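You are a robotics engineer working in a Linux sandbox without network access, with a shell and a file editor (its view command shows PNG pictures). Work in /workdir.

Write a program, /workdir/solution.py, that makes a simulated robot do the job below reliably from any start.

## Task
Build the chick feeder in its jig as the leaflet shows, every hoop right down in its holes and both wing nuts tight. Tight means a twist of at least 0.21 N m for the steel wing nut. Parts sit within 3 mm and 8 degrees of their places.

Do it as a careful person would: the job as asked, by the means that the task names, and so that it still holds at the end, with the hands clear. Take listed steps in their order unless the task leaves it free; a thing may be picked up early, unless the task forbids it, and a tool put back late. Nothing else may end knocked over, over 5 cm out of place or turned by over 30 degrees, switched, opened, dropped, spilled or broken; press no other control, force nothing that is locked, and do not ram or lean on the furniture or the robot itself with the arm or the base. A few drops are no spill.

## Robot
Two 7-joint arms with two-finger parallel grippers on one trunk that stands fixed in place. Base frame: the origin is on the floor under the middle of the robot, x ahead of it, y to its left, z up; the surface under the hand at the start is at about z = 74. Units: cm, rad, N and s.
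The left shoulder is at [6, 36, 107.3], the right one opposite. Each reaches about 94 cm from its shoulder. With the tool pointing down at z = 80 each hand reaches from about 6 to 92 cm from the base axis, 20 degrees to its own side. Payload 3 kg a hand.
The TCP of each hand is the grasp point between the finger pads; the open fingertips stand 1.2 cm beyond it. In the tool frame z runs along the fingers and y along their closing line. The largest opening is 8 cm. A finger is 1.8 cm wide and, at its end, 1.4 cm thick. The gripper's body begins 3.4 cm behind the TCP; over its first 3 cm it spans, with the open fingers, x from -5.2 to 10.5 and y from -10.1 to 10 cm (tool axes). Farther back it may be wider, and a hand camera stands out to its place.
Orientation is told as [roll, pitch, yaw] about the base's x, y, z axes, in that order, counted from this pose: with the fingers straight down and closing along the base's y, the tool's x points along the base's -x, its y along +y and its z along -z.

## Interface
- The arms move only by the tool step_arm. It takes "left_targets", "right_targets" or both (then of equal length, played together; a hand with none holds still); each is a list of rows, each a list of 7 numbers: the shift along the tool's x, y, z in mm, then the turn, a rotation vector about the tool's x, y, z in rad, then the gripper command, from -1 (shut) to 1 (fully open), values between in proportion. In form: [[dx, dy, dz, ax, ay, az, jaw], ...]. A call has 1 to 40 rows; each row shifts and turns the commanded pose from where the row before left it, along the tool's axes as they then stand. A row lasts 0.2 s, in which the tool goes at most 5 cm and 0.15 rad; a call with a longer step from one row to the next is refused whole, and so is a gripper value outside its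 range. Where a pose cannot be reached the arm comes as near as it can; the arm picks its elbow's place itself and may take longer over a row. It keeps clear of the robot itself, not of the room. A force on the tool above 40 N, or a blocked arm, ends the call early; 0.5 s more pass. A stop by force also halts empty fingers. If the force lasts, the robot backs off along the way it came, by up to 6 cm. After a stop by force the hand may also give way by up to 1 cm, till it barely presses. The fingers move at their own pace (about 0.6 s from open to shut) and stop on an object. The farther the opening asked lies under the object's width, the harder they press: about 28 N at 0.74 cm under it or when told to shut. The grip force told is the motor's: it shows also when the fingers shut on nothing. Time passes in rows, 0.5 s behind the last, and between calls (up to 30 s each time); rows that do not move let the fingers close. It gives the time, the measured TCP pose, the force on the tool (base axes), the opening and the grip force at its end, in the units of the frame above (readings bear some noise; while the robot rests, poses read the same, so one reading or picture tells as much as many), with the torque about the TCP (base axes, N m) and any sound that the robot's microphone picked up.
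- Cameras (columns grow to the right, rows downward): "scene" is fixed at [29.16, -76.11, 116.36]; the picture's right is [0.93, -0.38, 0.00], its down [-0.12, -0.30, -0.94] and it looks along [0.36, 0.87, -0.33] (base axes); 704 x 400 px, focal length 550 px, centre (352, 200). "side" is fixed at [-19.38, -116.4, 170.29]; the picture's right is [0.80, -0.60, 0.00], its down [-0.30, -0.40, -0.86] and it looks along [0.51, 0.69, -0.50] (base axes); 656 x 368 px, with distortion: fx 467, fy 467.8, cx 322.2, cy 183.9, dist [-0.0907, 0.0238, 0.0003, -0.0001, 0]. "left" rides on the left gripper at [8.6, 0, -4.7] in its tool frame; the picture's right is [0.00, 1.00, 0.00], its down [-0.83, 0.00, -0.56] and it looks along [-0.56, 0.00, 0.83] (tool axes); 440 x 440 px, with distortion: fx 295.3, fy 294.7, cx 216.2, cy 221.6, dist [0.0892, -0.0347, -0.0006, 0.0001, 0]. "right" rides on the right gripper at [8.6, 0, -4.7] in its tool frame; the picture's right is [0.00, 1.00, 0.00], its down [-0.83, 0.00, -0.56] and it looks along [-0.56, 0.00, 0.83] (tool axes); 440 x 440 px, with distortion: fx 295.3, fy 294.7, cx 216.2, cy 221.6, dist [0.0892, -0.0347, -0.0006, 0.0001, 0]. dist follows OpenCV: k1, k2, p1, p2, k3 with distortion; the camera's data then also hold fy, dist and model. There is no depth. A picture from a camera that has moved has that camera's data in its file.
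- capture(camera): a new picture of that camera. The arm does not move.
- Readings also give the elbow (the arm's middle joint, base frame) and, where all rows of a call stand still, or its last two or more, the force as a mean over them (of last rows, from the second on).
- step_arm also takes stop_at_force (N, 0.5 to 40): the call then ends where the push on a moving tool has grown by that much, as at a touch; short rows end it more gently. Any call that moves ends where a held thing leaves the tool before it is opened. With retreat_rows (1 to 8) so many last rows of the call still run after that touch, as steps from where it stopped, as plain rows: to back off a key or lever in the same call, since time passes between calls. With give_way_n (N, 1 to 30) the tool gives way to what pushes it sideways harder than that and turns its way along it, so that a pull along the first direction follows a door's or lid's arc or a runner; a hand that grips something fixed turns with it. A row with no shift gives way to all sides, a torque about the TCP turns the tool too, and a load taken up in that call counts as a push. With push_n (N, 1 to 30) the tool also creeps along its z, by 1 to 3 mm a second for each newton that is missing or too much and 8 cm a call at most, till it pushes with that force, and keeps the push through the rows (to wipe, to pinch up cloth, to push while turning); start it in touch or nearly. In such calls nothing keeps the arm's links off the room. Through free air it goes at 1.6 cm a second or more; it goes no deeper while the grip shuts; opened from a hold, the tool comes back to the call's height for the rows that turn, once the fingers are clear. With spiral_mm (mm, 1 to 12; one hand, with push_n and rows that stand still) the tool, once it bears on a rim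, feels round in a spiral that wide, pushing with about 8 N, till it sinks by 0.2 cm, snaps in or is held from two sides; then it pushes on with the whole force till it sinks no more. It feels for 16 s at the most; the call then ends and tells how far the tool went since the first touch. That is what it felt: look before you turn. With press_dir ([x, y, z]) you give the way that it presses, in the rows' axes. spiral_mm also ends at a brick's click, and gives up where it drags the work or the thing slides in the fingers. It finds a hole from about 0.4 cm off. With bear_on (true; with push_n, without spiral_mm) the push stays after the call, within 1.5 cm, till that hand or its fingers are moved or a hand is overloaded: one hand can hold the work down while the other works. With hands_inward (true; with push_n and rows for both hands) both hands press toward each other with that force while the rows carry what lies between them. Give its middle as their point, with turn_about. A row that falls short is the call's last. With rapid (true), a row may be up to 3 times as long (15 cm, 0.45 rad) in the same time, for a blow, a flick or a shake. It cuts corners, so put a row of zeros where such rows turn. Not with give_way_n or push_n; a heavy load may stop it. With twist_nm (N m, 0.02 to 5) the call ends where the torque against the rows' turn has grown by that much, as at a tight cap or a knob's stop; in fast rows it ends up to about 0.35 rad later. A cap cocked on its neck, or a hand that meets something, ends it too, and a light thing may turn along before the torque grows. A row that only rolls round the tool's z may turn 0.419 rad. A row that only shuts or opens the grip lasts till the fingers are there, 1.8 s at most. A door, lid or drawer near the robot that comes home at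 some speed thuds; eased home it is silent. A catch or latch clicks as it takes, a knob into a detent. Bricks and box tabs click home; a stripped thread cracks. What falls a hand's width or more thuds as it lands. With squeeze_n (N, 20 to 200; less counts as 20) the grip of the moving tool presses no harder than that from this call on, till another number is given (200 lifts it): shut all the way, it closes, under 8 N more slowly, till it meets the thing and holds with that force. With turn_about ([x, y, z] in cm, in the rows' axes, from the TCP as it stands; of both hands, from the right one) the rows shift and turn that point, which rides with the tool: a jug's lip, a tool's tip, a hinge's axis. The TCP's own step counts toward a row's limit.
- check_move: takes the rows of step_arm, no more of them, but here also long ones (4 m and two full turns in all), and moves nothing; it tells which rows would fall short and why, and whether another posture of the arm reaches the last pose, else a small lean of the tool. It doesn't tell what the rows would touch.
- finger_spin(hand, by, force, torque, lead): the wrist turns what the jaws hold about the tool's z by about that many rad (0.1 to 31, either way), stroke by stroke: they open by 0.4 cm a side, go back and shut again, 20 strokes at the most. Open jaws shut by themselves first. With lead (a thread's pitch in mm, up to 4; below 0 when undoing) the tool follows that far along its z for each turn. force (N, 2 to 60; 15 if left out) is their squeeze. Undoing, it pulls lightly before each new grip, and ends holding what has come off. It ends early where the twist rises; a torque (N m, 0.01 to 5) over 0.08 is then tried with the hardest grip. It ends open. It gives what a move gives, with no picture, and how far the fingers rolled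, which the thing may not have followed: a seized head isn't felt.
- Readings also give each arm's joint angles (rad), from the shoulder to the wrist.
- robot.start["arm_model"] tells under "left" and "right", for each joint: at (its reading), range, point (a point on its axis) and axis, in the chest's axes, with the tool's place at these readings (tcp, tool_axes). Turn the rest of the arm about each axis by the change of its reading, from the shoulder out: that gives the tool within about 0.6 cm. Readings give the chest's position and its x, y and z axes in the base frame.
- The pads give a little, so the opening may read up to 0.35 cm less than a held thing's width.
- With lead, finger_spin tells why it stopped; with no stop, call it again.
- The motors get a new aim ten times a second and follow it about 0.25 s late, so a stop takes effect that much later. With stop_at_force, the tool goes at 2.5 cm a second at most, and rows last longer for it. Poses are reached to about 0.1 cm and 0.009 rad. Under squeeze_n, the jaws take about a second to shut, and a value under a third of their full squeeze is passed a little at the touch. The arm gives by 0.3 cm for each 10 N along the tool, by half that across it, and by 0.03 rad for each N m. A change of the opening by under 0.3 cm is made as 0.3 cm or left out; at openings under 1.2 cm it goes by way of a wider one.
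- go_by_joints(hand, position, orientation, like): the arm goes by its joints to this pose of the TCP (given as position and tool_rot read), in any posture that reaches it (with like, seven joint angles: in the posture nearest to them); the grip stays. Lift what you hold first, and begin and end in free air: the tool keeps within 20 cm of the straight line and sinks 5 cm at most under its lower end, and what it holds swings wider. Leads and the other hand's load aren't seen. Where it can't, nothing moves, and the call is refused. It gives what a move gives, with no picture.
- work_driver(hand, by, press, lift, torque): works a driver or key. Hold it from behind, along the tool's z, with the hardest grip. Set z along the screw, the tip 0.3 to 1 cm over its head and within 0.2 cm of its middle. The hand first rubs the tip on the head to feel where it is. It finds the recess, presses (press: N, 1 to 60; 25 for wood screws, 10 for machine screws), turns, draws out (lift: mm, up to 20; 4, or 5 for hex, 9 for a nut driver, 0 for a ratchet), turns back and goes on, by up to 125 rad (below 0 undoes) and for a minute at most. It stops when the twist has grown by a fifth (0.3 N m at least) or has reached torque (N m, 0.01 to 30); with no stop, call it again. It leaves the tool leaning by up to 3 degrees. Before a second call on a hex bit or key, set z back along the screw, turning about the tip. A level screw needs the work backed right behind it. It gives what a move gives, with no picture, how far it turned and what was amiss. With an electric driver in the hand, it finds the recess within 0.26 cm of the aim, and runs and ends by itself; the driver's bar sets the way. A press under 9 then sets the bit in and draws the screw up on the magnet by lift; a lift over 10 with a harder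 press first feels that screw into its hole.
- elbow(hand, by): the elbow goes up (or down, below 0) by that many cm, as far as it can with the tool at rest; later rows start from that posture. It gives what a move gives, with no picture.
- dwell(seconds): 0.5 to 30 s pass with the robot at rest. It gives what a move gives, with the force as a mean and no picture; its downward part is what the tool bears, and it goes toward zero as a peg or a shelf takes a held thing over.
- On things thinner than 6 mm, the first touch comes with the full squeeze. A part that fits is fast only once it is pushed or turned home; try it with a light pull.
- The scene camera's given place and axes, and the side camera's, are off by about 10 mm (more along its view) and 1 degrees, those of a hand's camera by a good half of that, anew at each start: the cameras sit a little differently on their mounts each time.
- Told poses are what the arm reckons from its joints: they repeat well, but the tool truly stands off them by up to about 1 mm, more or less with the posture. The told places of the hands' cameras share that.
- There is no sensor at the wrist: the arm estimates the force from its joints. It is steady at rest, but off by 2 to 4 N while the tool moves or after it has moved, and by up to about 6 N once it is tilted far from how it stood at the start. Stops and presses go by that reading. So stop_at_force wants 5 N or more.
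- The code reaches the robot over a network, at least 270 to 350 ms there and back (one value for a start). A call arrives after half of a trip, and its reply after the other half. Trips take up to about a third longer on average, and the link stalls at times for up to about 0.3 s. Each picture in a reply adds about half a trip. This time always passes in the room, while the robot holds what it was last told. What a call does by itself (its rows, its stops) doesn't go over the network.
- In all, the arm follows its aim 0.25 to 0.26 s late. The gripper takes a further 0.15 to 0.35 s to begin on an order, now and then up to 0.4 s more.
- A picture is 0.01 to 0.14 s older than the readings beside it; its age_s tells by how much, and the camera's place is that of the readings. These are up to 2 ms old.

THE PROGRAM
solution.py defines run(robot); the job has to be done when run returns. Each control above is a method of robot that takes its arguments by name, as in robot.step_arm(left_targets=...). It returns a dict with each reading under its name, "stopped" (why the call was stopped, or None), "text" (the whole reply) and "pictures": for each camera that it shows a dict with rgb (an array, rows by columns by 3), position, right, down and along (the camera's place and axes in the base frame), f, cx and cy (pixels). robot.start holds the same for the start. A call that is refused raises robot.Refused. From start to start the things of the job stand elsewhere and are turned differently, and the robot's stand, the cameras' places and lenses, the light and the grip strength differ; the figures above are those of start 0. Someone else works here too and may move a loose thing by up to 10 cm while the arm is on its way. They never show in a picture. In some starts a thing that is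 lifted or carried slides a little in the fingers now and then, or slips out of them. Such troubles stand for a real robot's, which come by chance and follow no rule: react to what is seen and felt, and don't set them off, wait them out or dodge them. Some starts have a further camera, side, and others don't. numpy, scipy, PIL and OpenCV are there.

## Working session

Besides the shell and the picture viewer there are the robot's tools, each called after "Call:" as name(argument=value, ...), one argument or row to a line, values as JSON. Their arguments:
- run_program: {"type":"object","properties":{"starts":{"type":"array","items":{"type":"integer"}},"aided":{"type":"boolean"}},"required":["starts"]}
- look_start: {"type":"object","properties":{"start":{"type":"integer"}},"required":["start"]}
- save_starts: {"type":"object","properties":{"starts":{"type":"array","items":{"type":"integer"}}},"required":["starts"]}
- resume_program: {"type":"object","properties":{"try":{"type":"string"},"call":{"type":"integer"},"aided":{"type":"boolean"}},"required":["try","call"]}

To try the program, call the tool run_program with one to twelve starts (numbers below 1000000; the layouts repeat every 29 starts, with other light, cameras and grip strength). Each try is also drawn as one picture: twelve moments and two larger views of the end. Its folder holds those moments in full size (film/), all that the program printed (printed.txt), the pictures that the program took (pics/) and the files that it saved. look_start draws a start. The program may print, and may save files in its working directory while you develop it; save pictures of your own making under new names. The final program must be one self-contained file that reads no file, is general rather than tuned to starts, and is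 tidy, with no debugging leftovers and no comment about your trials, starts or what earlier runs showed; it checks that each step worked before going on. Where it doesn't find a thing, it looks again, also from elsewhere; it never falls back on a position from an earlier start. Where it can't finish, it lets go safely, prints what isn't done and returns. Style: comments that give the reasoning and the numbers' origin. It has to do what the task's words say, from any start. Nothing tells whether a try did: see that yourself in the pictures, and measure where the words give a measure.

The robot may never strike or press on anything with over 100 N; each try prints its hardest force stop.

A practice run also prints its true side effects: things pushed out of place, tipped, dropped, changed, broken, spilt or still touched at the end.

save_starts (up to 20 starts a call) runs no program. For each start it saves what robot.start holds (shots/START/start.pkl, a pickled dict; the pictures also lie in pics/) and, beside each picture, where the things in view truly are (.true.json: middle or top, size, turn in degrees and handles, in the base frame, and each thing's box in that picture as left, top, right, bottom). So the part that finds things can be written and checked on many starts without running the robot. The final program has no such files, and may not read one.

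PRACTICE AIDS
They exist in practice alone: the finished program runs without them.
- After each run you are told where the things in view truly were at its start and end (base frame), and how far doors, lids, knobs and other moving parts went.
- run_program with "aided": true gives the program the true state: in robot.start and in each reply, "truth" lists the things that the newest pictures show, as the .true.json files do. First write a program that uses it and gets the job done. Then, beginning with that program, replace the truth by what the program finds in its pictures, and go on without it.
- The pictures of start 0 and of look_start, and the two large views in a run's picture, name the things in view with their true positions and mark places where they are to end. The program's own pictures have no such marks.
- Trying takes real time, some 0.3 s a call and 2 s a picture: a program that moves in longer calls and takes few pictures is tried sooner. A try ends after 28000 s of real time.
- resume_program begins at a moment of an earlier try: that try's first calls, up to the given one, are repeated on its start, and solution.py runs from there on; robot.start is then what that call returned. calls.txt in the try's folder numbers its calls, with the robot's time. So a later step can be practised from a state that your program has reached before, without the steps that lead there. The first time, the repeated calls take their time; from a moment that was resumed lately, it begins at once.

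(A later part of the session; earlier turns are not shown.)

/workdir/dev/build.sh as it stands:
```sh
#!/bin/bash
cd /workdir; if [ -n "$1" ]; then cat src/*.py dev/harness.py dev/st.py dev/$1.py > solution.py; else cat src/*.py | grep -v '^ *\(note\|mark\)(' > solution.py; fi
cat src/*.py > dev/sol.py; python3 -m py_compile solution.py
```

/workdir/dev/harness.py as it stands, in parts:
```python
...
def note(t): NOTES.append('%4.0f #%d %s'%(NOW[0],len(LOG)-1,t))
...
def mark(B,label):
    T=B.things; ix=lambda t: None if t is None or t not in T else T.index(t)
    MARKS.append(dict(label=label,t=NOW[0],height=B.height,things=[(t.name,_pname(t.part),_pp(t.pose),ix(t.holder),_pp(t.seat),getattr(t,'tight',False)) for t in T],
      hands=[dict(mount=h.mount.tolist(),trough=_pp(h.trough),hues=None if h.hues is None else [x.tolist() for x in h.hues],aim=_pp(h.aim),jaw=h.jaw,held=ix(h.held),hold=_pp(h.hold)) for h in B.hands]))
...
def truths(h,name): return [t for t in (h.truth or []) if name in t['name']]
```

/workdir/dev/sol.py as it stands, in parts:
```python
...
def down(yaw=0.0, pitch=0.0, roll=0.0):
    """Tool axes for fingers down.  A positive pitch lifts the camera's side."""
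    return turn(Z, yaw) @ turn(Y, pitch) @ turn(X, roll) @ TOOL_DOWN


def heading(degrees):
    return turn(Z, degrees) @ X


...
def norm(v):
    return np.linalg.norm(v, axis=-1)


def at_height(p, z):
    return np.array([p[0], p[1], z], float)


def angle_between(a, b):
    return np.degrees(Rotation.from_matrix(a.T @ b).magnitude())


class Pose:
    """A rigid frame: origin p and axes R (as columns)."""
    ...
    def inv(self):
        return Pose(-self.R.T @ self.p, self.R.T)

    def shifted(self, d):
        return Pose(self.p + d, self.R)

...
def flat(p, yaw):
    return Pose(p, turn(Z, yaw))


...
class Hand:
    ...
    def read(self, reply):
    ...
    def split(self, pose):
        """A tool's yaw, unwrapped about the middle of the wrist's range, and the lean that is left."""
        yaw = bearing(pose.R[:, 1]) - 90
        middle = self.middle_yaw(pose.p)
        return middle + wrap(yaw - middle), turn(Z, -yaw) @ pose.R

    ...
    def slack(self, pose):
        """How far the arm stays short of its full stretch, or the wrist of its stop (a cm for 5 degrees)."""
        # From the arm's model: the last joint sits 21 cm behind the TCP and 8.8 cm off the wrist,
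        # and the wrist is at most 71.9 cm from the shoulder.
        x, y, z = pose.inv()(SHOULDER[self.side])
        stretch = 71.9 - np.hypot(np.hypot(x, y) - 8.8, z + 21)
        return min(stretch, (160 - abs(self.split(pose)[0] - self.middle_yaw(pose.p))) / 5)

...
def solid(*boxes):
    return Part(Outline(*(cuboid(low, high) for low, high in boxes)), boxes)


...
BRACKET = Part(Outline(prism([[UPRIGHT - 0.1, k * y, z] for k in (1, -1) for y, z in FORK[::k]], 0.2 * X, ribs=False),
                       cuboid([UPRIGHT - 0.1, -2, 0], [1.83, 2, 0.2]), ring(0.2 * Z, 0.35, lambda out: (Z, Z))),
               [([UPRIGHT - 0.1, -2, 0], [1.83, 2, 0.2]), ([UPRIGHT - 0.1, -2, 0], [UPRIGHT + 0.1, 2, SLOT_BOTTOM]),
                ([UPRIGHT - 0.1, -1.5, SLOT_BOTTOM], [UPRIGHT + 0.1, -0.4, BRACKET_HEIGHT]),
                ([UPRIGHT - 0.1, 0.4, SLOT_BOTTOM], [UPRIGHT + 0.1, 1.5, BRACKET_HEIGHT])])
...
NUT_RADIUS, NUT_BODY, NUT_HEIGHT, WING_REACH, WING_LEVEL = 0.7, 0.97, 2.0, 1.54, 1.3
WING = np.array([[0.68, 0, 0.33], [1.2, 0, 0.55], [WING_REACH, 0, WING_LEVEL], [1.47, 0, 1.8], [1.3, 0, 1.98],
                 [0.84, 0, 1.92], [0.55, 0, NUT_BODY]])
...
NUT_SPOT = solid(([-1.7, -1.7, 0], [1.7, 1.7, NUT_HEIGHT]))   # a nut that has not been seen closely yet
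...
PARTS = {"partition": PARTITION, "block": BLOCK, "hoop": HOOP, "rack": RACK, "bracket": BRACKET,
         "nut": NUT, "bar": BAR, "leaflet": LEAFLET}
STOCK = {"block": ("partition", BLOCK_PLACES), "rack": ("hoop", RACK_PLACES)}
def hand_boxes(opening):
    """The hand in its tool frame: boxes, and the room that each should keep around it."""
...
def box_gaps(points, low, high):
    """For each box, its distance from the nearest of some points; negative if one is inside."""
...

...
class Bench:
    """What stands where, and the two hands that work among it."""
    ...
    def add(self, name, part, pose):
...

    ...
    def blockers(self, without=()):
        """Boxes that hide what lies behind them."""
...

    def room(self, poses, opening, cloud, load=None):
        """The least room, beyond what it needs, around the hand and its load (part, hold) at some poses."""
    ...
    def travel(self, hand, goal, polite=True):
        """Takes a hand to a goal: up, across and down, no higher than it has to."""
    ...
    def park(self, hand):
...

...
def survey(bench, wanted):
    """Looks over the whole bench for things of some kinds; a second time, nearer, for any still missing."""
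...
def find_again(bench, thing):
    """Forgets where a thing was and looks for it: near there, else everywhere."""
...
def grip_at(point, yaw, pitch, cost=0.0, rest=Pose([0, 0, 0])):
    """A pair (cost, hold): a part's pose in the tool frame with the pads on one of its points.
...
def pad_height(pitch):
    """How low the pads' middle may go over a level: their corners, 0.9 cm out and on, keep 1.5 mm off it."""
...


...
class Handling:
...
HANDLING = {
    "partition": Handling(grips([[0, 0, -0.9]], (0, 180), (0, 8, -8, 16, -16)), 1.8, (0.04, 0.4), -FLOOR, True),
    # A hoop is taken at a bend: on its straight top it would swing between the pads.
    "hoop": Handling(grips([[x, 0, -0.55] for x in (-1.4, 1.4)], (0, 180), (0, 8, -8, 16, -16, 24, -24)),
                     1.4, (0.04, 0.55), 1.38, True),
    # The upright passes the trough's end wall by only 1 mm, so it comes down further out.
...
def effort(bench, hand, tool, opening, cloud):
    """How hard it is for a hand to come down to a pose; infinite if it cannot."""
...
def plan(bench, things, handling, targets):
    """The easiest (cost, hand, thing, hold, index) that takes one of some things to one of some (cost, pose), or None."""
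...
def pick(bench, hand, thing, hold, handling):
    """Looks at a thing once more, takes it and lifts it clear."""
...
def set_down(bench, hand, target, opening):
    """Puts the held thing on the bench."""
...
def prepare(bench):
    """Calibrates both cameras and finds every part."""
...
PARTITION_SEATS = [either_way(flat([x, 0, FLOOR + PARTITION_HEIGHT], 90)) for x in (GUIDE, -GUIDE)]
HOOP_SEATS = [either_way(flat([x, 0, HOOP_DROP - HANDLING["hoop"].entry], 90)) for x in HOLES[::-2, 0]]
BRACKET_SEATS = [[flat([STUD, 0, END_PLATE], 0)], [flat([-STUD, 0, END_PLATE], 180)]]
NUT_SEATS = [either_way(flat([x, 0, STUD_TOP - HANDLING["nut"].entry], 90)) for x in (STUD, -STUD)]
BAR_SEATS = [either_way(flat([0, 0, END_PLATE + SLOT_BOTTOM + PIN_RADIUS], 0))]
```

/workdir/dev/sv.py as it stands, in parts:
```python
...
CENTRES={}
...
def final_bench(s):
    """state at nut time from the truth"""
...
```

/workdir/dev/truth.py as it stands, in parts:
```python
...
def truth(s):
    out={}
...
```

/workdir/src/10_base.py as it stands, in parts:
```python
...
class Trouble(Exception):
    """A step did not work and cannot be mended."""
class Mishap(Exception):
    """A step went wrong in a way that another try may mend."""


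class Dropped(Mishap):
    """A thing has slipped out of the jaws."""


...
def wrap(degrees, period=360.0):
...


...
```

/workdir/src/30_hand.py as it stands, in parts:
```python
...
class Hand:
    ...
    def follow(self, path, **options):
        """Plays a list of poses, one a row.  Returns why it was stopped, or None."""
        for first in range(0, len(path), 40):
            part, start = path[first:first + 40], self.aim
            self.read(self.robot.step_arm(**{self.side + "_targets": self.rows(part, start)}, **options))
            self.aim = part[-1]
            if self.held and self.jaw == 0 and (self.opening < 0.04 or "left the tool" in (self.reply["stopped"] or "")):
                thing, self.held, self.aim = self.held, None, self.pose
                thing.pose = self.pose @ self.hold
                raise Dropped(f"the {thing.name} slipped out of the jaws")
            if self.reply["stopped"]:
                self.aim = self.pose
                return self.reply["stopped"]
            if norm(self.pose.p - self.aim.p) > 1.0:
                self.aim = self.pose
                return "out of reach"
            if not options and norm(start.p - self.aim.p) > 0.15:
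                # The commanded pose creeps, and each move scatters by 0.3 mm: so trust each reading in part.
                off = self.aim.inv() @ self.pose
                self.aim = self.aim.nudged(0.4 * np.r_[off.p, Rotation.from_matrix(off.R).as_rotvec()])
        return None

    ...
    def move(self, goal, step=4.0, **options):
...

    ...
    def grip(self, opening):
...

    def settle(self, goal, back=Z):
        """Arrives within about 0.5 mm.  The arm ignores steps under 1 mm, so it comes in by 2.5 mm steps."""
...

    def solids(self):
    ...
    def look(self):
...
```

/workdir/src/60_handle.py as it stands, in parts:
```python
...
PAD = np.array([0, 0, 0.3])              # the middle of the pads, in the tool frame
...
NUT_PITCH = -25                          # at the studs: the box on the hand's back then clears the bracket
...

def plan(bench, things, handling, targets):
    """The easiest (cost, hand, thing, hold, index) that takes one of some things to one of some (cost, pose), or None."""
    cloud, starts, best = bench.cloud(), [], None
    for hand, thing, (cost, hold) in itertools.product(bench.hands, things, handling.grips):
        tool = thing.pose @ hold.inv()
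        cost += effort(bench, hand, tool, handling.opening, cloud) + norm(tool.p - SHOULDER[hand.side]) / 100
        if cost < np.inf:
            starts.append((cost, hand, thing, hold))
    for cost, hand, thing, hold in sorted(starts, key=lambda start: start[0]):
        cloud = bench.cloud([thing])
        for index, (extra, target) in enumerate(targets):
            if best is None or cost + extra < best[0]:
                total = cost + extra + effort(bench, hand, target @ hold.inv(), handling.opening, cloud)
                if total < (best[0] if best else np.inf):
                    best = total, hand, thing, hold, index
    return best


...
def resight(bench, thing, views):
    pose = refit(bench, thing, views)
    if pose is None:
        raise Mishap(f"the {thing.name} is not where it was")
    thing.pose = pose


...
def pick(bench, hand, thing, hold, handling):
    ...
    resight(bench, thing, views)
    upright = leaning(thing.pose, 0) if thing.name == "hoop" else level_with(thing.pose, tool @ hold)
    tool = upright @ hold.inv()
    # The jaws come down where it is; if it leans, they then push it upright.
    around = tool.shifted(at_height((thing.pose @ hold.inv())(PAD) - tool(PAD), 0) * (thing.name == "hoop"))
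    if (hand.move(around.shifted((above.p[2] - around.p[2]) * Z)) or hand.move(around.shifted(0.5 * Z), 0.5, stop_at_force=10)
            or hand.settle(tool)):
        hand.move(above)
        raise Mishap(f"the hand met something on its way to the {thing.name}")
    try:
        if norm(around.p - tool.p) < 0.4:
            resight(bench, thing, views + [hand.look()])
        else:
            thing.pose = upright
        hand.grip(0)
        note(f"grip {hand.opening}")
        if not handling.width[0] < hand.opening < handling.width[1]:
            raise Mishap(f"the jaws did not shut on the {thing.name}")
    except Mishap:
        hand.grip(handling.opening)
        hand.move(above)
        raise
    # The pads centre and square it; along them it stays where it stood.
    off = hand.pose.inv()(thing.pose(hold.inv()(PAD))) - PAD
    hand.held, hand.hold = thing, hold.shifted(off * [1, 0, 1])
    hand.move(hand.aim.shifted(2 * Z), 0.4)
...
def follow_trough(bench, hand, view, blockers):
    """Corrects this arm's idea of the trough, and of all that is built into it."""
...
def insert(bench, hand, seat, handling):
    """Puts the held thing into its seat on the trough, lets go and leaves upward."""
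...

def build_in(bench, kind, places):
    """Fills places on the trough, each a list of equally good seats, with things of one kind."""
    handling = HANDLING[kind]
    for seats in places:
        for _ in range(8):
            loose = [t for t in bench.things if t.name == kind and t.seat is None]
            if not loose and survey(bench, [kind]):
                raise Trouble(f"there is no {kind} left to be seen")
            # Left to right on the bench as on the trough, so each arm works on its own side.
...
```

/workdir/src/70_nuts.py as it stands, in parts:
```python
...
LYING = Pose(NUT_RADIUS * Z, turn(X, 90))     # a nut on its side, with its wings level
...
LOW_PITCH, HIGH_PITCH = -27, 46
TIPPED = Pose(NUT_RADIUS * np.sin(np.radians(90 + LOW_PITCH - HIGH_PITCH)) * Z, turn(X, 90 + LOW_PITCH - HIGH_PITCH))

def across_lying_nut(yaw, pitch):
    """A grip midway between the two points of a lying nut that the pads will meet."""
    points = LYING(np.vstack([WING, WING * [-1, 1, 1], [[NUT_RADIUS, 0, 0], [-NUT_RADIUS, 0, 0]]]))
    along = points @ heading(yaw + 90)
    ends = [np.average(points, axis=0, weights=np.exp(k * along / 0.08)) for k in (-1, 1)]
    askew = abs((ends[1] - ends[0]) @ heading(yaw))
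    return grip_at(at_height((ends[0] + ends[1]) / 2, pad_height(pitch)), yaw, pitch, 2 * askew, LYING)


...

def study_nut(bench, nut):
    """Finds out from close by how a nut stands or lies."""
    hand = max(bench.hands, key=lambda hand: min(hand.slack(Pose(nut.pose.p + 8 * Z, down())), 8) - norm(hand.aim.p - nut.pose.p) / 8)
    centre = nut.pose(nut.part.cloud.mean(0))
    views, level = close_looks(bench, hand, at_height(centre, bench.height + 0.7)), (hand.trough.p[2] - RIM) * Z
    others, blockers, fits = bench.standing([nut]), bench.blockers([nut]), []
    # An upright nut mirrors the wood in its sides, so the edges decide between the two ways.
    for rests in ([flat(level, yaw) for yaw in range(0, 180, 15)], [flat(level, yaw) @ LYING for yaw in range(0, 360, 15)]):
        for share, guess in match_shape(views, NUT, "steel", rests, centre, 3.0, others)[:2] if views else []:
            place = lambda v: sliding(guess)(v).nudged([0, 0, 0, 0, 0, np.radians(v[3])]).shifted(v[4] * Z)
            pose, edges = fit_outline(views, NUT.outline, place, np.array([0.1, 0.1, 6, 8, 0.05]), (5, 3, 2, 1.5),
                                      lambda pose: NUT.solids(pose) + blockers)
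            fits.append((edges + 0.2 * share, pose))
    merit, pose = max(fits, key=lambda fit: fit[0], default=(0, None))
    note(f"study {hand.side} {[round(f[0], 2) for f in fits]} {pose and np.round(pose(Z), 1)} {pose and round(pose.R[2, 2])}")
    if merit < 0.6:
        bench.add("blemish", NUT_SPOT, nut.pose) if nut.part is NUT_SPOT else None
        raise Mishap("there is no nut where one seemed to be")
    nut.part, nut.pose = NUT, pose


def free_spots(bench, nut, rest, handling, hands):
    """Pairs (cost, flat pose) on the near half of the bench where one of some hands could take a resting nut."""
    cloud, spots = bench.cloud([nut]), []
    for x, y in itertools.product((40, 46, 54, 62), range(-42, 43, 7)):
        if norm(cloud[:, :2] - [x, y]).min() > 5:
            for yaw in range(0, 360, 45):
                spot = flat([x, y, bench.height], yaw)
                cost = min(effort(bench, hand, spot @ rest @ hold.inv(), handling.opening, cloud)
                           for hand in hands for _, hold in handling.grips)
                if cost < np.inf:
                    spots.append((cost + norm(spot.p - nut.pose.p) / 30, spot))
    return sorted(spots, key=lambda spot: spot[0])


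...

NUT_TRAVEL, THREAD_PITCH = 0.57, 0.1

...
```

View /workdir/dev/a.png

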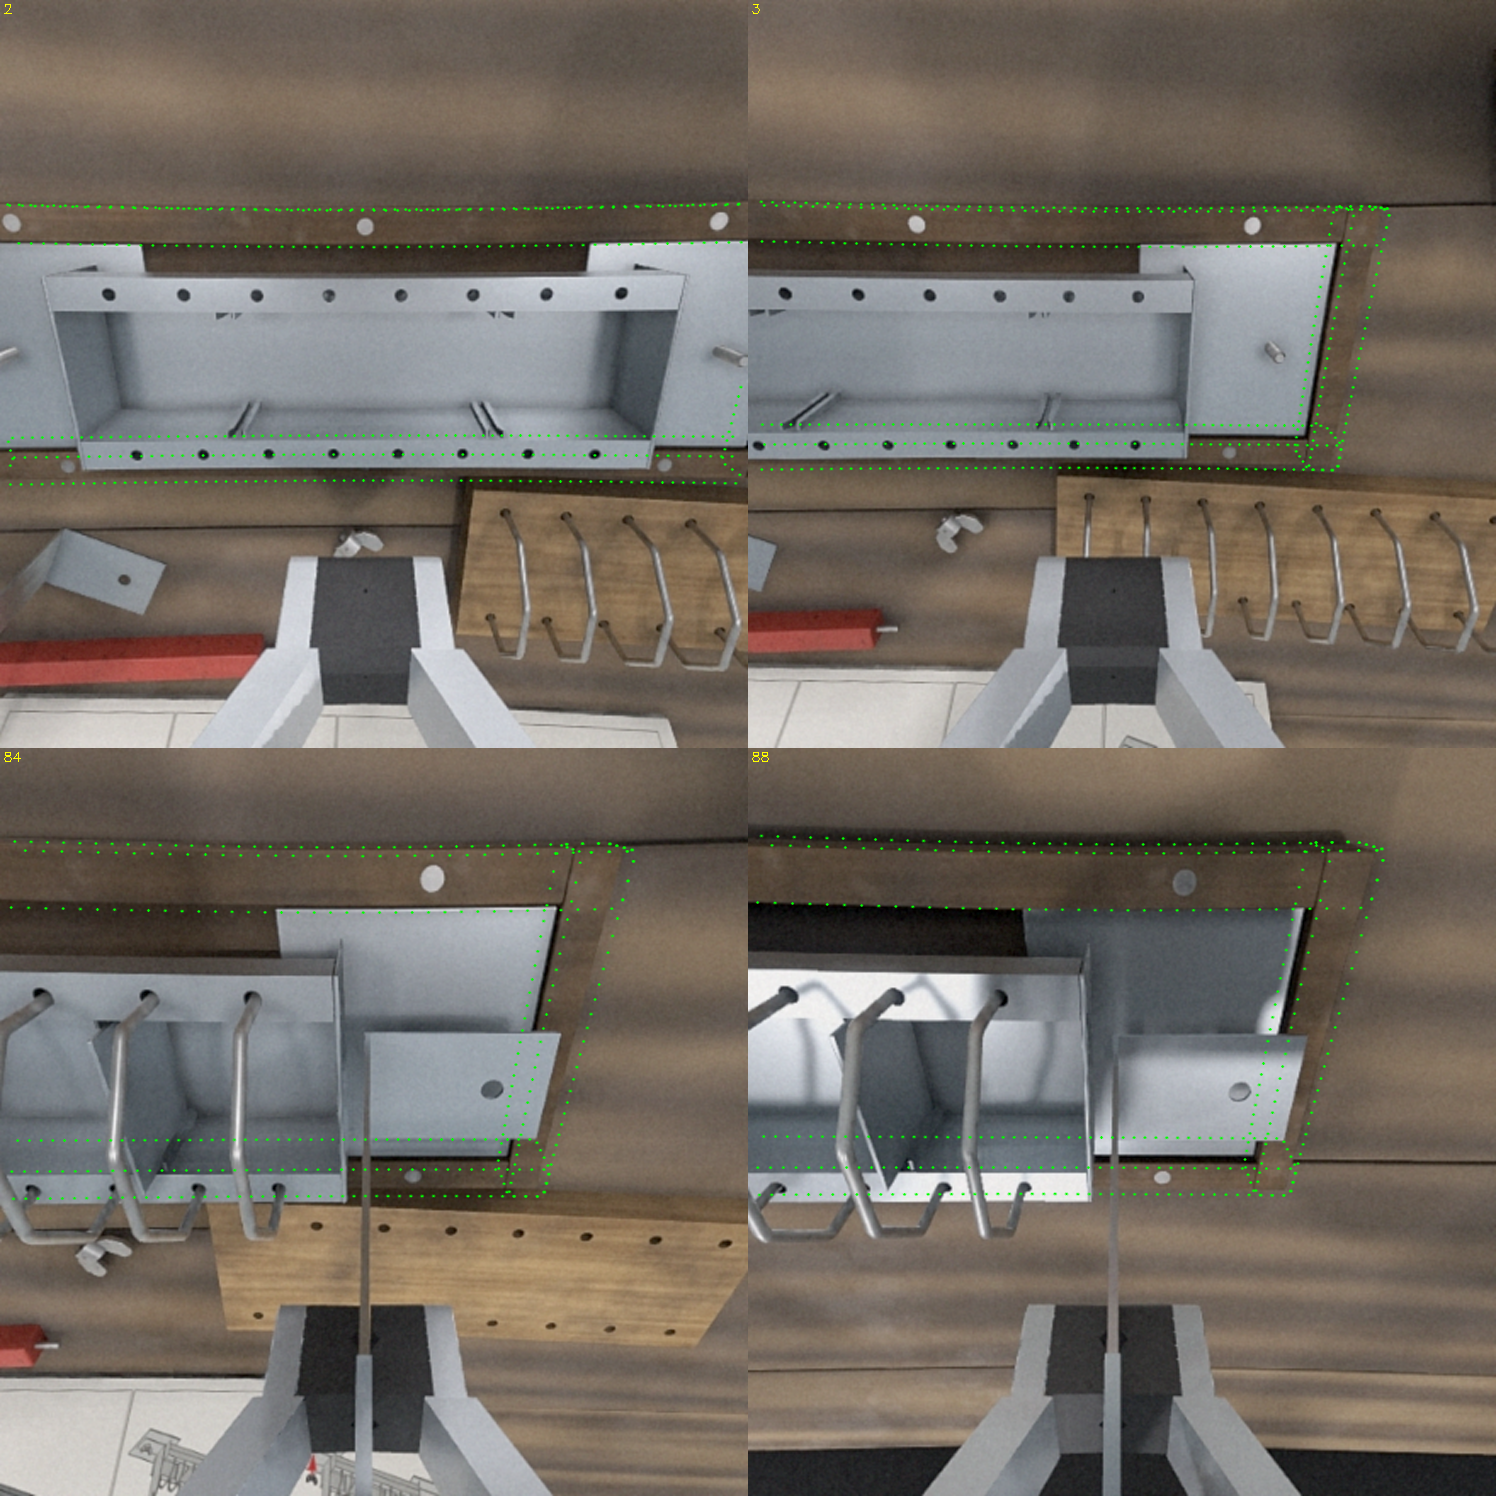

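```bash
cd /workdir && python3 - <<'E'
s=open('src/70_nuts.py').read()
a=s.index('def across_lying_nut'); b=s.index('def study_nut')
s=s[:a]+'''def across_lying_nut(yaw, pitch, aside):
    """A grip midway between the two points of a lying nut that the pads will meet, or a little aside."""
    points = LYING(np.vstack([WING, WING * [-1, 1, 1], [[NUT_RADIUS, 0, 0], [-NUT_RADIUS, 0, 0]]]))
    along = points @ heading(yaw + 90)
    ends = [np.average(points, axis=0, weights=np.exp(k * along / 0.08)) for k in (-1, 1)]
    askew = abs((ends[1] - ends[0]) @ heading(yaw))
    middle = (ends[0] + ends[1]) / 2 + aside * heading(yaw)
    return grip_at(at_height(middle, pad_height(pitch)), yaw, pitch, 2 * askew + 4 * abs(aside), LYING)


TURNING_UP = Handling([grip_at(np.array([0, -WING_LEVEL - 0.05, pad_height(HIGH_PITCH)]), -90, HIGH_PITCH, 0, LYING)],
                      4.4, (2.6, 3.3))
# A nut may lie so near the jig that the fingers only fit if they take it with one half of their width.
ANY_WAY = list(itertools.product(range(0, 360, 15), (-24, -17, -9, 0, 12, 24, 38), (0, -0.45, 0.45)))
MOVING_LYING = Handling([across_lying_nut(*way) for way in ANY_WAY], 4.2, (1.4, 3.3))
MOVING_UPRIGHT = Handling([grip_at(pad_height(pitch) * Z + aside * heading(yaw), yaw, pitch,
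                                   2 * abs(np.sin(np.radians(2 * yaw))) + 4 * abs(aside))
                           for yaw, pitch, aside in ANY_WAY], 4.2, (1.0, 3.3))
FEEDER = solid(([-12.6, -3.6, 0], [12.6, 3.6, 4.6]), ([-12.6, -2, 0], [12.6, 2, 8.6]))   # all that will stand on the trough


'''+s[b:]
a=s.index('def free_spots'); b=s.index('NUT_TRAVEL, THREAD')
s=s[:a]+'''def beside_feeder(bench, nut):
    return np.vstack([bench.cloud([nut]), bench.trough.pose(FEEDER.cloud)])


def ease(bench, pose, handling, hands, cloud):
    return min(effort(bench, hand, pose @ hold.inv(), handling.opening, cloud) for hand in hands for _, hold in handling.grips)


def free_spots(bench, nut, rest, handling, hands):
    """Pairs (cost, flat pose) on the near half of the bench where one of some hands could take a resting nut."""
    cloud, spots = beside_feeder(bench, nut), []
    for x, y in itertools.product((38, 44, 50, 58), range(-42, 43, 7)):
        if norm(cloud[:, :2] - [x, y]).min() > 5:
            for yaw in range(0, 360, 45):
                spot = flat([x, y, bench.height], yaw)
                cost = ease(bench, spot @ rest, handling, hands, cloud)
                if cost < np.inf:
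                    spots.append((cost + norm(spot.p - nut.pose.p) / 30, spot))
    return sorted(spots, key=lambda spot: spot[0])


def stand_up(bench, nut, hand):
    """Moves and turns a nut until it stands upright where a hand can take it.  Returns False if it is hemmed in."""
    upright, standing = HANDLING["nut"], Pose([0, 0, 0])
    for _ in range(7):
        study_nut(bench, nut)
        if nut.pose.R[2, 2] < 0.7:
            ways = [(TURNING_UP, TIPPED, standing, upright, [hand]), (MOVING_LYING, LYING, LYING, TURNING_UP, bench.hands)]
        elif ease(bench, nut.pose, upright, [hand], beside_feeder(bench, nut)) > 2:
            ways = [(MOVING_UPRIGHT, standing, standing, upright, [hand])]
        else:
            return True
        for handling, release, *next_step in ways:
            spots = free_spots(bench, nut, *next_step)
            choice = plan(bench, [nut], handling, [(cost, spot @ release) for cost, spot in spots])
            if choice and (handling is not TURNING_UP or choice[0] < 13):
                break
        else:
            return False
        cost, mover, _, hold, index = choice
        note(f"plan nut move {mover.side} {cost:.1f} up={handling is TURNING_UP} to {np.round(spots[index][1].p)} {spots[index][1].yaw:.0f} pitch {angle_between((nut.pose @ hold.inv()).R, down(mover.split(nut.pose @ hold.inv())[0])):.0f} yaw {mover.split(nut.pose @ hold.inv())[0]:.0f}")
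        pick(bench, mover, nut, hold, handling)
        set_down(bench, mover, spots[index][1] @ release, handling.opening)
    return False


'''+s[b:]
open('src/70_nuts.py','w').write(s)
E
cat > dev/t.py <<'E'
from sv import *
import time,sys
I=Pose([0,0,0])
def desc(c,nut):
    if c is None: return 'NONE'
    T=nut.pose@c[3].inv(); y,lean=c[1].split(T)
    return '%.1f %s y%.0f p%.0f r%.1f'%(c[0],c[1].side[0],y,np.degrees(np.arcsin(-lean[0,2])),B.room([T],4.2,B.cloud()))
def early_bench(s):
    B=final_bench(s); B.things=[t for t in B.things if t.name not in('hoop','partition','bracket')]
    T=truth(s)
    for t in list(B.things):
        if t.name in STOCK:
            for pl in STOCK[t.name][1]: B.add(STOCK[t.name][0],PARTS[STOCK[t.name][0]],t.pose@pl)
    for b in T:
        if b['name']=='fork bracket': B.add('bracket',BRACKET,flat(at_height(b['centre'],74),b['yaw'])@Pose([1.22,0,0]))
    return B
for s in sorted(CENTRES)[int(sys.argv[1])::4]:
    B=early_bench(s); out=[]; t0=time.time()
    for nut in [t for t in B.things if t.name=='nut']:
        h=MOVING_UPRIGHT if nut.pose.R[2,2]>.7 else MOVING_LYING
        tg=[(0,flat([42,-7,74],y)@(I if h is MOVING_UPRIGHT else LYING)) for y in range(0,360,90)]
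        out.append(desc(plan(B,[nut],h,tg),nut))
    print(s,out,'%.0fs'%(time.time()-t0),flush=True)
E
dev/build.sh; cd dev; nproc; for i in 0 1 2 3; do OMP_NUM_THREADS=1 python3 t.py $i & done; wait
```

```text
2
3 ['4.2 r y177 p-9 r0.7', '0.8 r y2 p-0 r1.2'] 12s
4 ['11.6 r y-34 p12 r0.0', '1.6 r y61 p-0 r0.6'] 20s
0 ['3.0 r y6 p-0 r0.6', '3.4 r y4 p12 r0.6'] 26s
1 ['4.7 r y-10 p-0 r0.2', '3.0 r y194 p-0 r0.4'] 26s
7 ['2.2 r y193 p-0 r0.7', '2.3 r y-32 p-9 r0.8'] 15s
8 ['4.6 l y3 p-0 r0.0', '2.2 r y47 p-9 r1.2'] 20s
5 ['0.9 r y20 p-0 r1.2', '1.7 r y136 p-0 r1.2'] 15s
11 ['4.6 r y212 p-0 r1.1', '1.9 r y183 p-0 r1.1'] 15s
6 ['2.2 r y196 p-0 r0.6', '1.8 r y24 p-0 r1.2'] 18s
9 ['2.4 r y150 p-0 r1.2', '1.7 r y-55 p-0 r1.2'] 14s
12 ['2.7 r y-12 p12 r0.7', '1.9 r y172 p-0 r1.2'] 17s
10 ['10.4 r y131 p12 r0.1', '2.1 r y200 p-0 r0.7'] 13s
14 ['NONE', 'NONE'] 10s
15 ['2.9 l y14 p-0 r0.2', '0.8 r y11 p-0 r1.2'] 26s
13 ['3.2 r y8 p12 r0.9', '3.0 r y73 p-9 r1.0'] 20s
16 ['6.2 r y188 p-9 r0.3', '0.8 r y11 p-0 r1.2'] 20s
17 ['0.9 r y13 p-0 r0.9', '1.9 r y132 p-0 r0.7'] 12s
19 ['3.7 r y16 p12 r0.5', '2.0 r y-61 p-0 r1.2'] 26s
18 ['10.8 r y-3 p24 r0.3', '3.5 l y-165 p-0 r0.7'] 28s
20 ['1.5 r y-1 p-0 r1.2', 'NONE'] 21s
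21 ['1.6 r y0 p-0 r1.0', '1.9 r y188 p-0 r1.2'] 14s
28 ['6.1 r y7 p-0 r0.7', '6.9 r y179 p-0 r0.0'] 10s
27 ['1.2 r y-37 p-0 r0.8', '2.3 r y-14 p12 r1.1'] 12s
22 ['3.1 r y-3 p12 r1.2', '0.9 r y-20 p-0 r1.2'] 13s
```

```bash
cd /workdir/dev && cat > t2.py <<'E'
exec(open('t.py').read().split('for s in sorted')[0])
def why(B,pose,opening,without=()):
    low,high,need=hand_boxes(opening); out=[]
    for t in B.standing(without):
        g=box_gaps(pose.inv()(t.pose(t.part.cloud)),low,high)-need
        if g.min()<0.2: out.append((t.name,int(g.argmin()),round(float(g.min()),2)))
    return out
for s in (14,20,4,10,18):
  print(s,[(t['name'][-7:],t['centre'],t['yaw']) for t in truth(s) if t['name'][-3:] in('nut','ket','bar')])
  for B in (early_bench(s),final_bench(s)):
    print(' ',B.trough.pose.p)
    for nut in [t for t in B.things if t.name=='nut']:
        h=MOVING_UPRIGHT if nut.pose.R[2,2]>.7 else MOVING_LYING; res=[]; cl=B.cloud()
        for hand in B.hands:
            for c,hold in h.grips:
                T=nut.pose@hold.inv(); sl=min(hand.slack(T),hand.slack(T.shifted(7*Z)))
                if sl>-1: res.append((min(sl-.7,B.room([T.shifted(r*Z) for r in (0,2,5)],h.opening,cl)),sl,hand,T))
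        res.sort(key=lambda r:-r[0])
        for m,sl,hand,T in res[:1]:
            y,lean=hand.split(T); print('    ',nut.pose(Z).round(1),round(m,2),round(sl,1),hand.side,round(y),round(np.degrees(np.arcsin(-lean[0,2]))),why(B,T,h.opening))
E
python3 t2.py; cd ..; python3 - <<'E'
import cv2,numpy as np
ims=[cv2.resize(cv2.imread(f'shots/{s}/pics/000_scene.png')[100:400,150:704],None,fx=1.5,fy=1.5) for s in (14,20)]
cv2.imwrite('dev/a.png',np.vstack(ims))
E
```

```text
14 [('bracket', [40.9, -8.0, 80.2], 174.0), ('bracket', [70.3, -28.9, 80.2], -71.0), ('ner bar', [76.8, -20.4, 74.8], 94.0), ('ing nut', [83.1, -1.2, 74.7], 174.0), ('ing nut', [71.7, -13.9, 74.7], 97.0)]
  [64.011  3.006 79.35 ]
     [83.1 -1.2 74.7] 1.24 2.1 right 219 38 []
     [ 71.7 -13.9  74.7] 1.24 3.4 right 187 -17 []
  [64.011  3.006 79.35 ]
     [83.1 -1.2 74.7] 1.24 2.2 right 189 24 []
     [ 71.7 -13.9  74.7] 1.24 6.7 right 172 -9 []
20 [('bracket', [53.3, -9.6, 80.2], -146.0), ('bracket', [50.7, -29.9, 80.2], 138.0), ('ner bar', [82.6, -13.8, 74.8], -90.0), ('ing nut', [73.4, -16.7, 74.7], -76.0), ('ing nut', [72.0, -5.3, 74.7], -100.0)]
  [63.971  3.036 79.35 ]
     [ 73.4 -16.7  74.7] 1.24 7.5 right -46 12 []
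     [72.  -5.3 74.7] -0.12 2.9 right 5 12 [('trough', 0, -0.03)]
  [63.971  3.036 79.35 ]
     [ 73.4 -16.7  74.7] 1.24 6.2 right -16 12 []
     [72.  -5.3 74.7] -0.36 1.0 right 185 -17 [('trough', 2, -0.09), ('bar', 7, -0.01)]
4 [('bracket', [72.8, -12.4, 80.2], 64.0), ('bracket', [50.5, -33.0, 80.2], 159.0), ('ner bar', [78.6, -15.5, 74.8], -89.0), ('ing nut', [71.0, 2.3, 74.7], 131.0), ('ing nut', [70.5, -21.7, 74.7], 61.0)]
  [59.145  3.145 79.35 ]
     [71.   2.3 74.7] 0.06 1.4 right 146 -17 [('bar', 7, 0.06)]
     [ 70.5 -21.7  74.7] 1.24 16.9 right 61 -17 []
  [59.145  3.145 79.35 ]
     [71.   2.3 74.7] 1.24 3.7 left -199 -9 []
     [ 70.5 -21.7  74.7] 1.24 16.9 right 61 -17 []
10 [('bracket', [61.7, -26.3, 80.2], 116.0), ('bracket', [73.2, -21.8, 80.2], -22.0), ('ner bar', [40.4, -7.3, 74.8], 88.0), ('ing nut', [77.8, -5.5, 74.7], 26.0), ('ing nut', [75.8, -13.7, 74.7], -70.0)]
  [58.982  3.105 79.35 ]
     [77.8 -5.5 74.7] 0.77 1.9 right -34 0 []
     [ 75.8 -13.7  74.7] 1.15 2.2 right 20 12 []
  [58.982  3.105 79.35 ]
     [77.8 -5.5 74.7] 1.24 4.7 right 26 -9 []
     [ 75.8 -13.7  74.7] 1.24 7.7 right -55 -17 []
18 [('bracket', [45.5, -14.9, 80.2], 43.0), ('bracket', [61.7, -29.9, 80.2], 83.0), ('ner bar', [78.9, -23.6, 74.8], -86.0), ('ing nut', [67.1, -10.3, 74.7], -78.0), ('ing nut', [72.1, -3.6, 75.0], -75.0)]
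  [59.025 -2.06  79.35 ]
     [ 67.1 -10.3  74.7] 0.58 10.1 right 177 -9 [('trough', 1, 0.15)]
     [72.1 -3.6 75. ] 1.24 5.4 left -165 12 []
  [59.025 -2.06  79.35 ]
     [ 67.1 -10.3  74.7] 0.03 7.8 right 177 -17 [('trough', 0, 0.06), ('bar', 7, 0.03)]
     [72.1 -3.6 75. ] 1.24 6.4 left -195 12 []
```

View /workdir/dev/a.png

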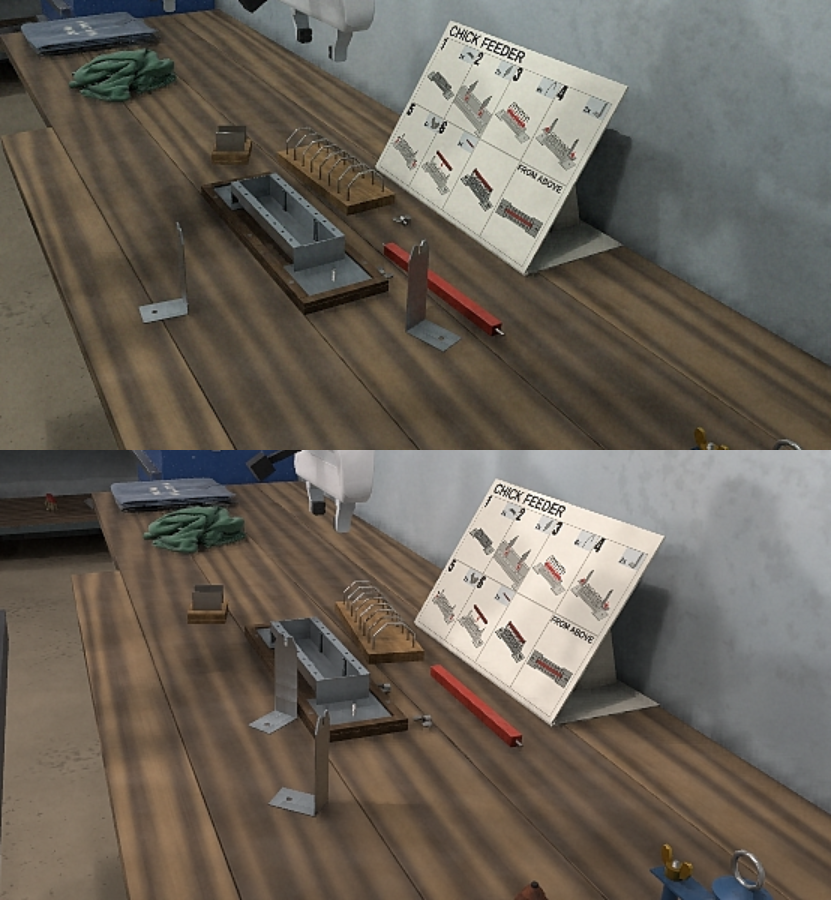

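```bash
cd /workdir && python3 - <<'E'
s=open('src/70_nuts.py').read()
s=s.replace("(-24, -17, -9, 0, 12, 24, 38), (0, -0.45, 0.45))","(-24, -17, -9, 0, 8, 16, 26, 38), (0, -0.4, 0.4, -0.65, 0.65))")
s=s.replace("4 * abs(aside)","10 * aside ** 2")
s=s.replace('''        bench.add("blemish", NUT_SPOT, nut.pose) if nut.part is NUT_SPOT else None
        raise Mishap("there is no nut where one seemed to be")''','''        if nut.part is NUT_SPOT:
            bench.add("blemish", NUT_SPOT, nut.pose)   # so that the next search passes over it
        raise Mishap(nut, "is not where it seemed to be")''')
a=s.index('NUT_TRAVEL, THREAD')
s=s[:a]+'''def stand_nuts_up(bench):
    """Done before all else, as the hoops would bar the way to a nut that lies beside the jig."""
    for hand in bench.hands:
        persist(bench, lambda: stand_up(bench, loose(bench, "nut", lambda nut: nut.part is NUT_SPOT)[0], hand))


NUT_TRAVEL, THREAD_PITCH = 0.57, 0.1


def run_down(bench, hand, nut):
    """Screws a nut down its stud in quarter turns and tightens it."""
    def tool(swing, sunk=0.0):
        yaw = hand.trough.yaw + (180 if nut.seat.p[0] > 0 else 0) + swing
        R = down(yaw, NUT_PITCH)
        return Pose(hand.trough(nut.seat.p) + (1.5 - 0.75 * sunk) * Z + 0.25 * heading(yaw) - R @ PAD, R)

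    def arc(start, end, sunk, step, sink=0.0):
        n = int(np.ceil(abs(end - start) / step))
        return [tool(start + (end - start) * t, sunk + sink * t) for t in np.arange(1, n + 1) / n]

    hand.jaw = 3.9
    bench.travel(hand, tool(0, -4))
    follow_trough(bench, hand, hand.look(), bench.blockers([bench.trough]) + hand.solids())
    hand.settle(tool(0))
    start, turned = 0, 0
    for stroke in range(32):
        sunk = min(THREAD_PITCH * turned / 360, NUT_TRAVEL)
        hand.grip(0)
        m0, width, f0 = hand.moment[2], hand.opening, hand.force
        stopped = hand.follow(arc(start, -45, sunk, 6, 0.025), twist_nm=0.45)
        now = wrap(hand.split(hand.pose)[0] - hand.split(tool(0))[0])
        m1, w1, f1 = hand.moment[2], hand.opening, hand.force
        hand.grip(3.9)
        hand.look()
        note(f"stroke {stroke} turned {turned:.0f} {start:.0f}->{now:.0f} w {width} {w1} M {m0:.2f} {m1:.2f} {hand.moment[2]:.2f} F {f0} {f1} {hand.force} {bool(stopped)} {[(t['centre'], t['yaw'], t['tilt']) for t in truths(hand, 'nut') if norm(t['centre'] - nut.pose.p) < 3]}")
        turned += start - now
        if m1 - hand.moment[2] > 0.3 and turned > 1900:
            break
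        start = min(now + 90, 45)
        hand.follow(arc(now, start, sunk, 8))
    nut.seat = nut.seat.shifted(-NUT_TRAVEL * Z)
    hand.move(hand.aim.shifted(4 * Z), 0.8)


def screw_on(bench, hand, seats):
    """Puts a nut on the stud on a hand's side and tightens it."""
    handling = HANDLING["nut"]
    nut = min(loose(bench, "nut"), key=lambda nut: (nut.pose.R[2, 2] < 0.7, ease(bench, nut.pose, handling, [hand], bench.cloud())))
    choice = stand_up(bench, nut, hand) and plan(bench, [nut], handling, [(0, bench.trough.pose @ seat) for seat in seats], [hand])
    if not choice:
        raise Trouble("no hand can get at the nut")
    pick(bench, hand, nut, choice[3], handling)
    insert(bench, hand, seats[choice[4]], handling)
    mark(bench, "screw")
    run_down(bench, hand, nut)
'''
open('src/70_nuts.py','w').write(s)

s=open('src/10_base.py').read()
s=s.replace('''    """A step went wrong in a way that another try may mend."""


class Dropped(Mishap):
    """A thing has slipped out of the jaws."""
''','''    """Something went wrong with a thing in a way that another try may mend."""

    def __init__(self, thing, what):
        super().__init__(f"the {thing.name} {what}")
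        self.thing = thing
''')
open('src/10_base.py','w').write(s)
s=open('src/30_hand.py').read()
s=s.replace('raise Dropped(f"the {thing.name} slipped out of the jaws")','raise Mishap(thing, "slipped out of the jaws")')
open('src/30_hand.py','w').write(s)
s=open('src/60_handle.py').read()
s=s.replace('Mishap(f"the {thing.name} is not where it was")','Mishap(thing, "is not where it was")')
s=s.replace('Mishap(f"the hand met something on its way to the {thing.name}")','Mishap(thing, "could not be reached without touching something")')
s=s.replace('Mishap(f"the jaws did not shut on the {thing.name}")','Mishap(thing, "was not between the jaws")')
s=s.replace("def plan(bench, things, handling, targets):","def plan(bench, things, handling, targets, hands=None):")
s=s.replace("itertools.product(bench.hands, things, handling.grips)","itertools.product(hands or bench.hands, things, handling.grips)")
a=s.index('def build_in')
s=s[:a]+'''def loose(bench, kind, suits=lambda thing: True):
    """The things of a kind that are not built in yet, from left to right.  If none is known, one is looked for."""
    for _ in range(2):
        things = [t for t in bench.things if t.name == kind and t.seat is None and suits(t)]
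        if things:
            return sorted(things, key=lambda t: -t.pose.p[1])
        survey(bench, [kind])
    raise Trouble(f"there is no {kind} left to be seen")


def persist(bench, step, tries=8):
    """Does a step; after a mishap it finds the thing anew and starts the step over."""
    for _ in range(tries):
        mark(bench, "step")
        try:
            return step()
        except Mishap as mishap:
            print(f"{mishap}: looking again")
            note(f"MISHAP {mishap}")
            find_again(bench, mishap.thing)
    raise Trouble(f"a step went wrong {tries} times")


def build_in(bench, kind, seats):
    """Puts a thing of some kind into one of some equally good seats."""
    # Hoops go from left to right on the bench as on the trough, so each arm works on its own side.
    things, handling = loose(bench, kind)[:1 if kind == "hoop" else None], HANDLING[kind]
    choice = plan(bench, things, handling, [(0, bench.trough.pose @ seat) for seat in seats])
    if choice is None:
        raise Trouble(f"no hand can get at the {kind}")
    cost, hand, thing, hold, index = choice
    note(f"plan {kind} {hand.side} {cost:.1f} {np.round(thing.pose.p, 1)} pitch {angle_between((thing.pose @ hold.inv()).R, down(hand.split(thing.pose @ hold.inv())[0])):.0f} yaw {hand.split(thing.pose @ hold.inv())[0]:.0f}")
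    pick(bench, hand, thing, hold, handling)
    insert(bench, hand, seats[index], handling)
'''
open('src/60_handle.py','w').write(s)
E
cat > dev/e10.py <<'E'
def main(robot):
    B=Bench(robot); print('missing',prepare(B))
    for t in B.things: note(f'{t.name} {t.pose.p} {t.pose.yaw:.1f}')
    try:
        stand_nuts_up(B)
        for kind,places in (('partition',PARTITION_SEATS),('hoop',HOOP_SEATS),('bracket',BRACKET_SEATS)):
            for seats in places: persist(B,lambda:build_in(B,kind,seats))
        for h,seats in zip(B.hands,NUT_SEATS): persist(B,lambda:screw_on(B,h,seats))
        persist(B,lambda:build_in(B,'bar',BAR_SEATS[0]))
    except Trouble as e: print('TROUBLE',e)
    for h in B.hands: B.park(h)
    B.left.look(); print([t['tilt'] for t in truths(B.left,'hoop')])
E
cat > dev/e11.py <<'E'
def main(robot):
    B=Bench(robot); print('missing',prepare(B))
    for t in B.things: note(f'{t.name} {t.pose.p} {t.pose.yaw:.1f}')
    try:
        stand_nuts_up(B)
        for kind,places in (('bracket',BRACKET_SEATS),):
            for seats in places: persist(B,lambda:build_in(B,kind,seats))
        for h,seats in zip(B.hands,NUT_SEATS): persist(B,lambda:screw_on(B,h,seats))
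    except Trouble as e: print('TROUBLE',e)
    for h in B.hands: B.park(h)
E
echo "STATE=None" > dev/st.py; dev/build.sh e11
```

```text
(no output)
```

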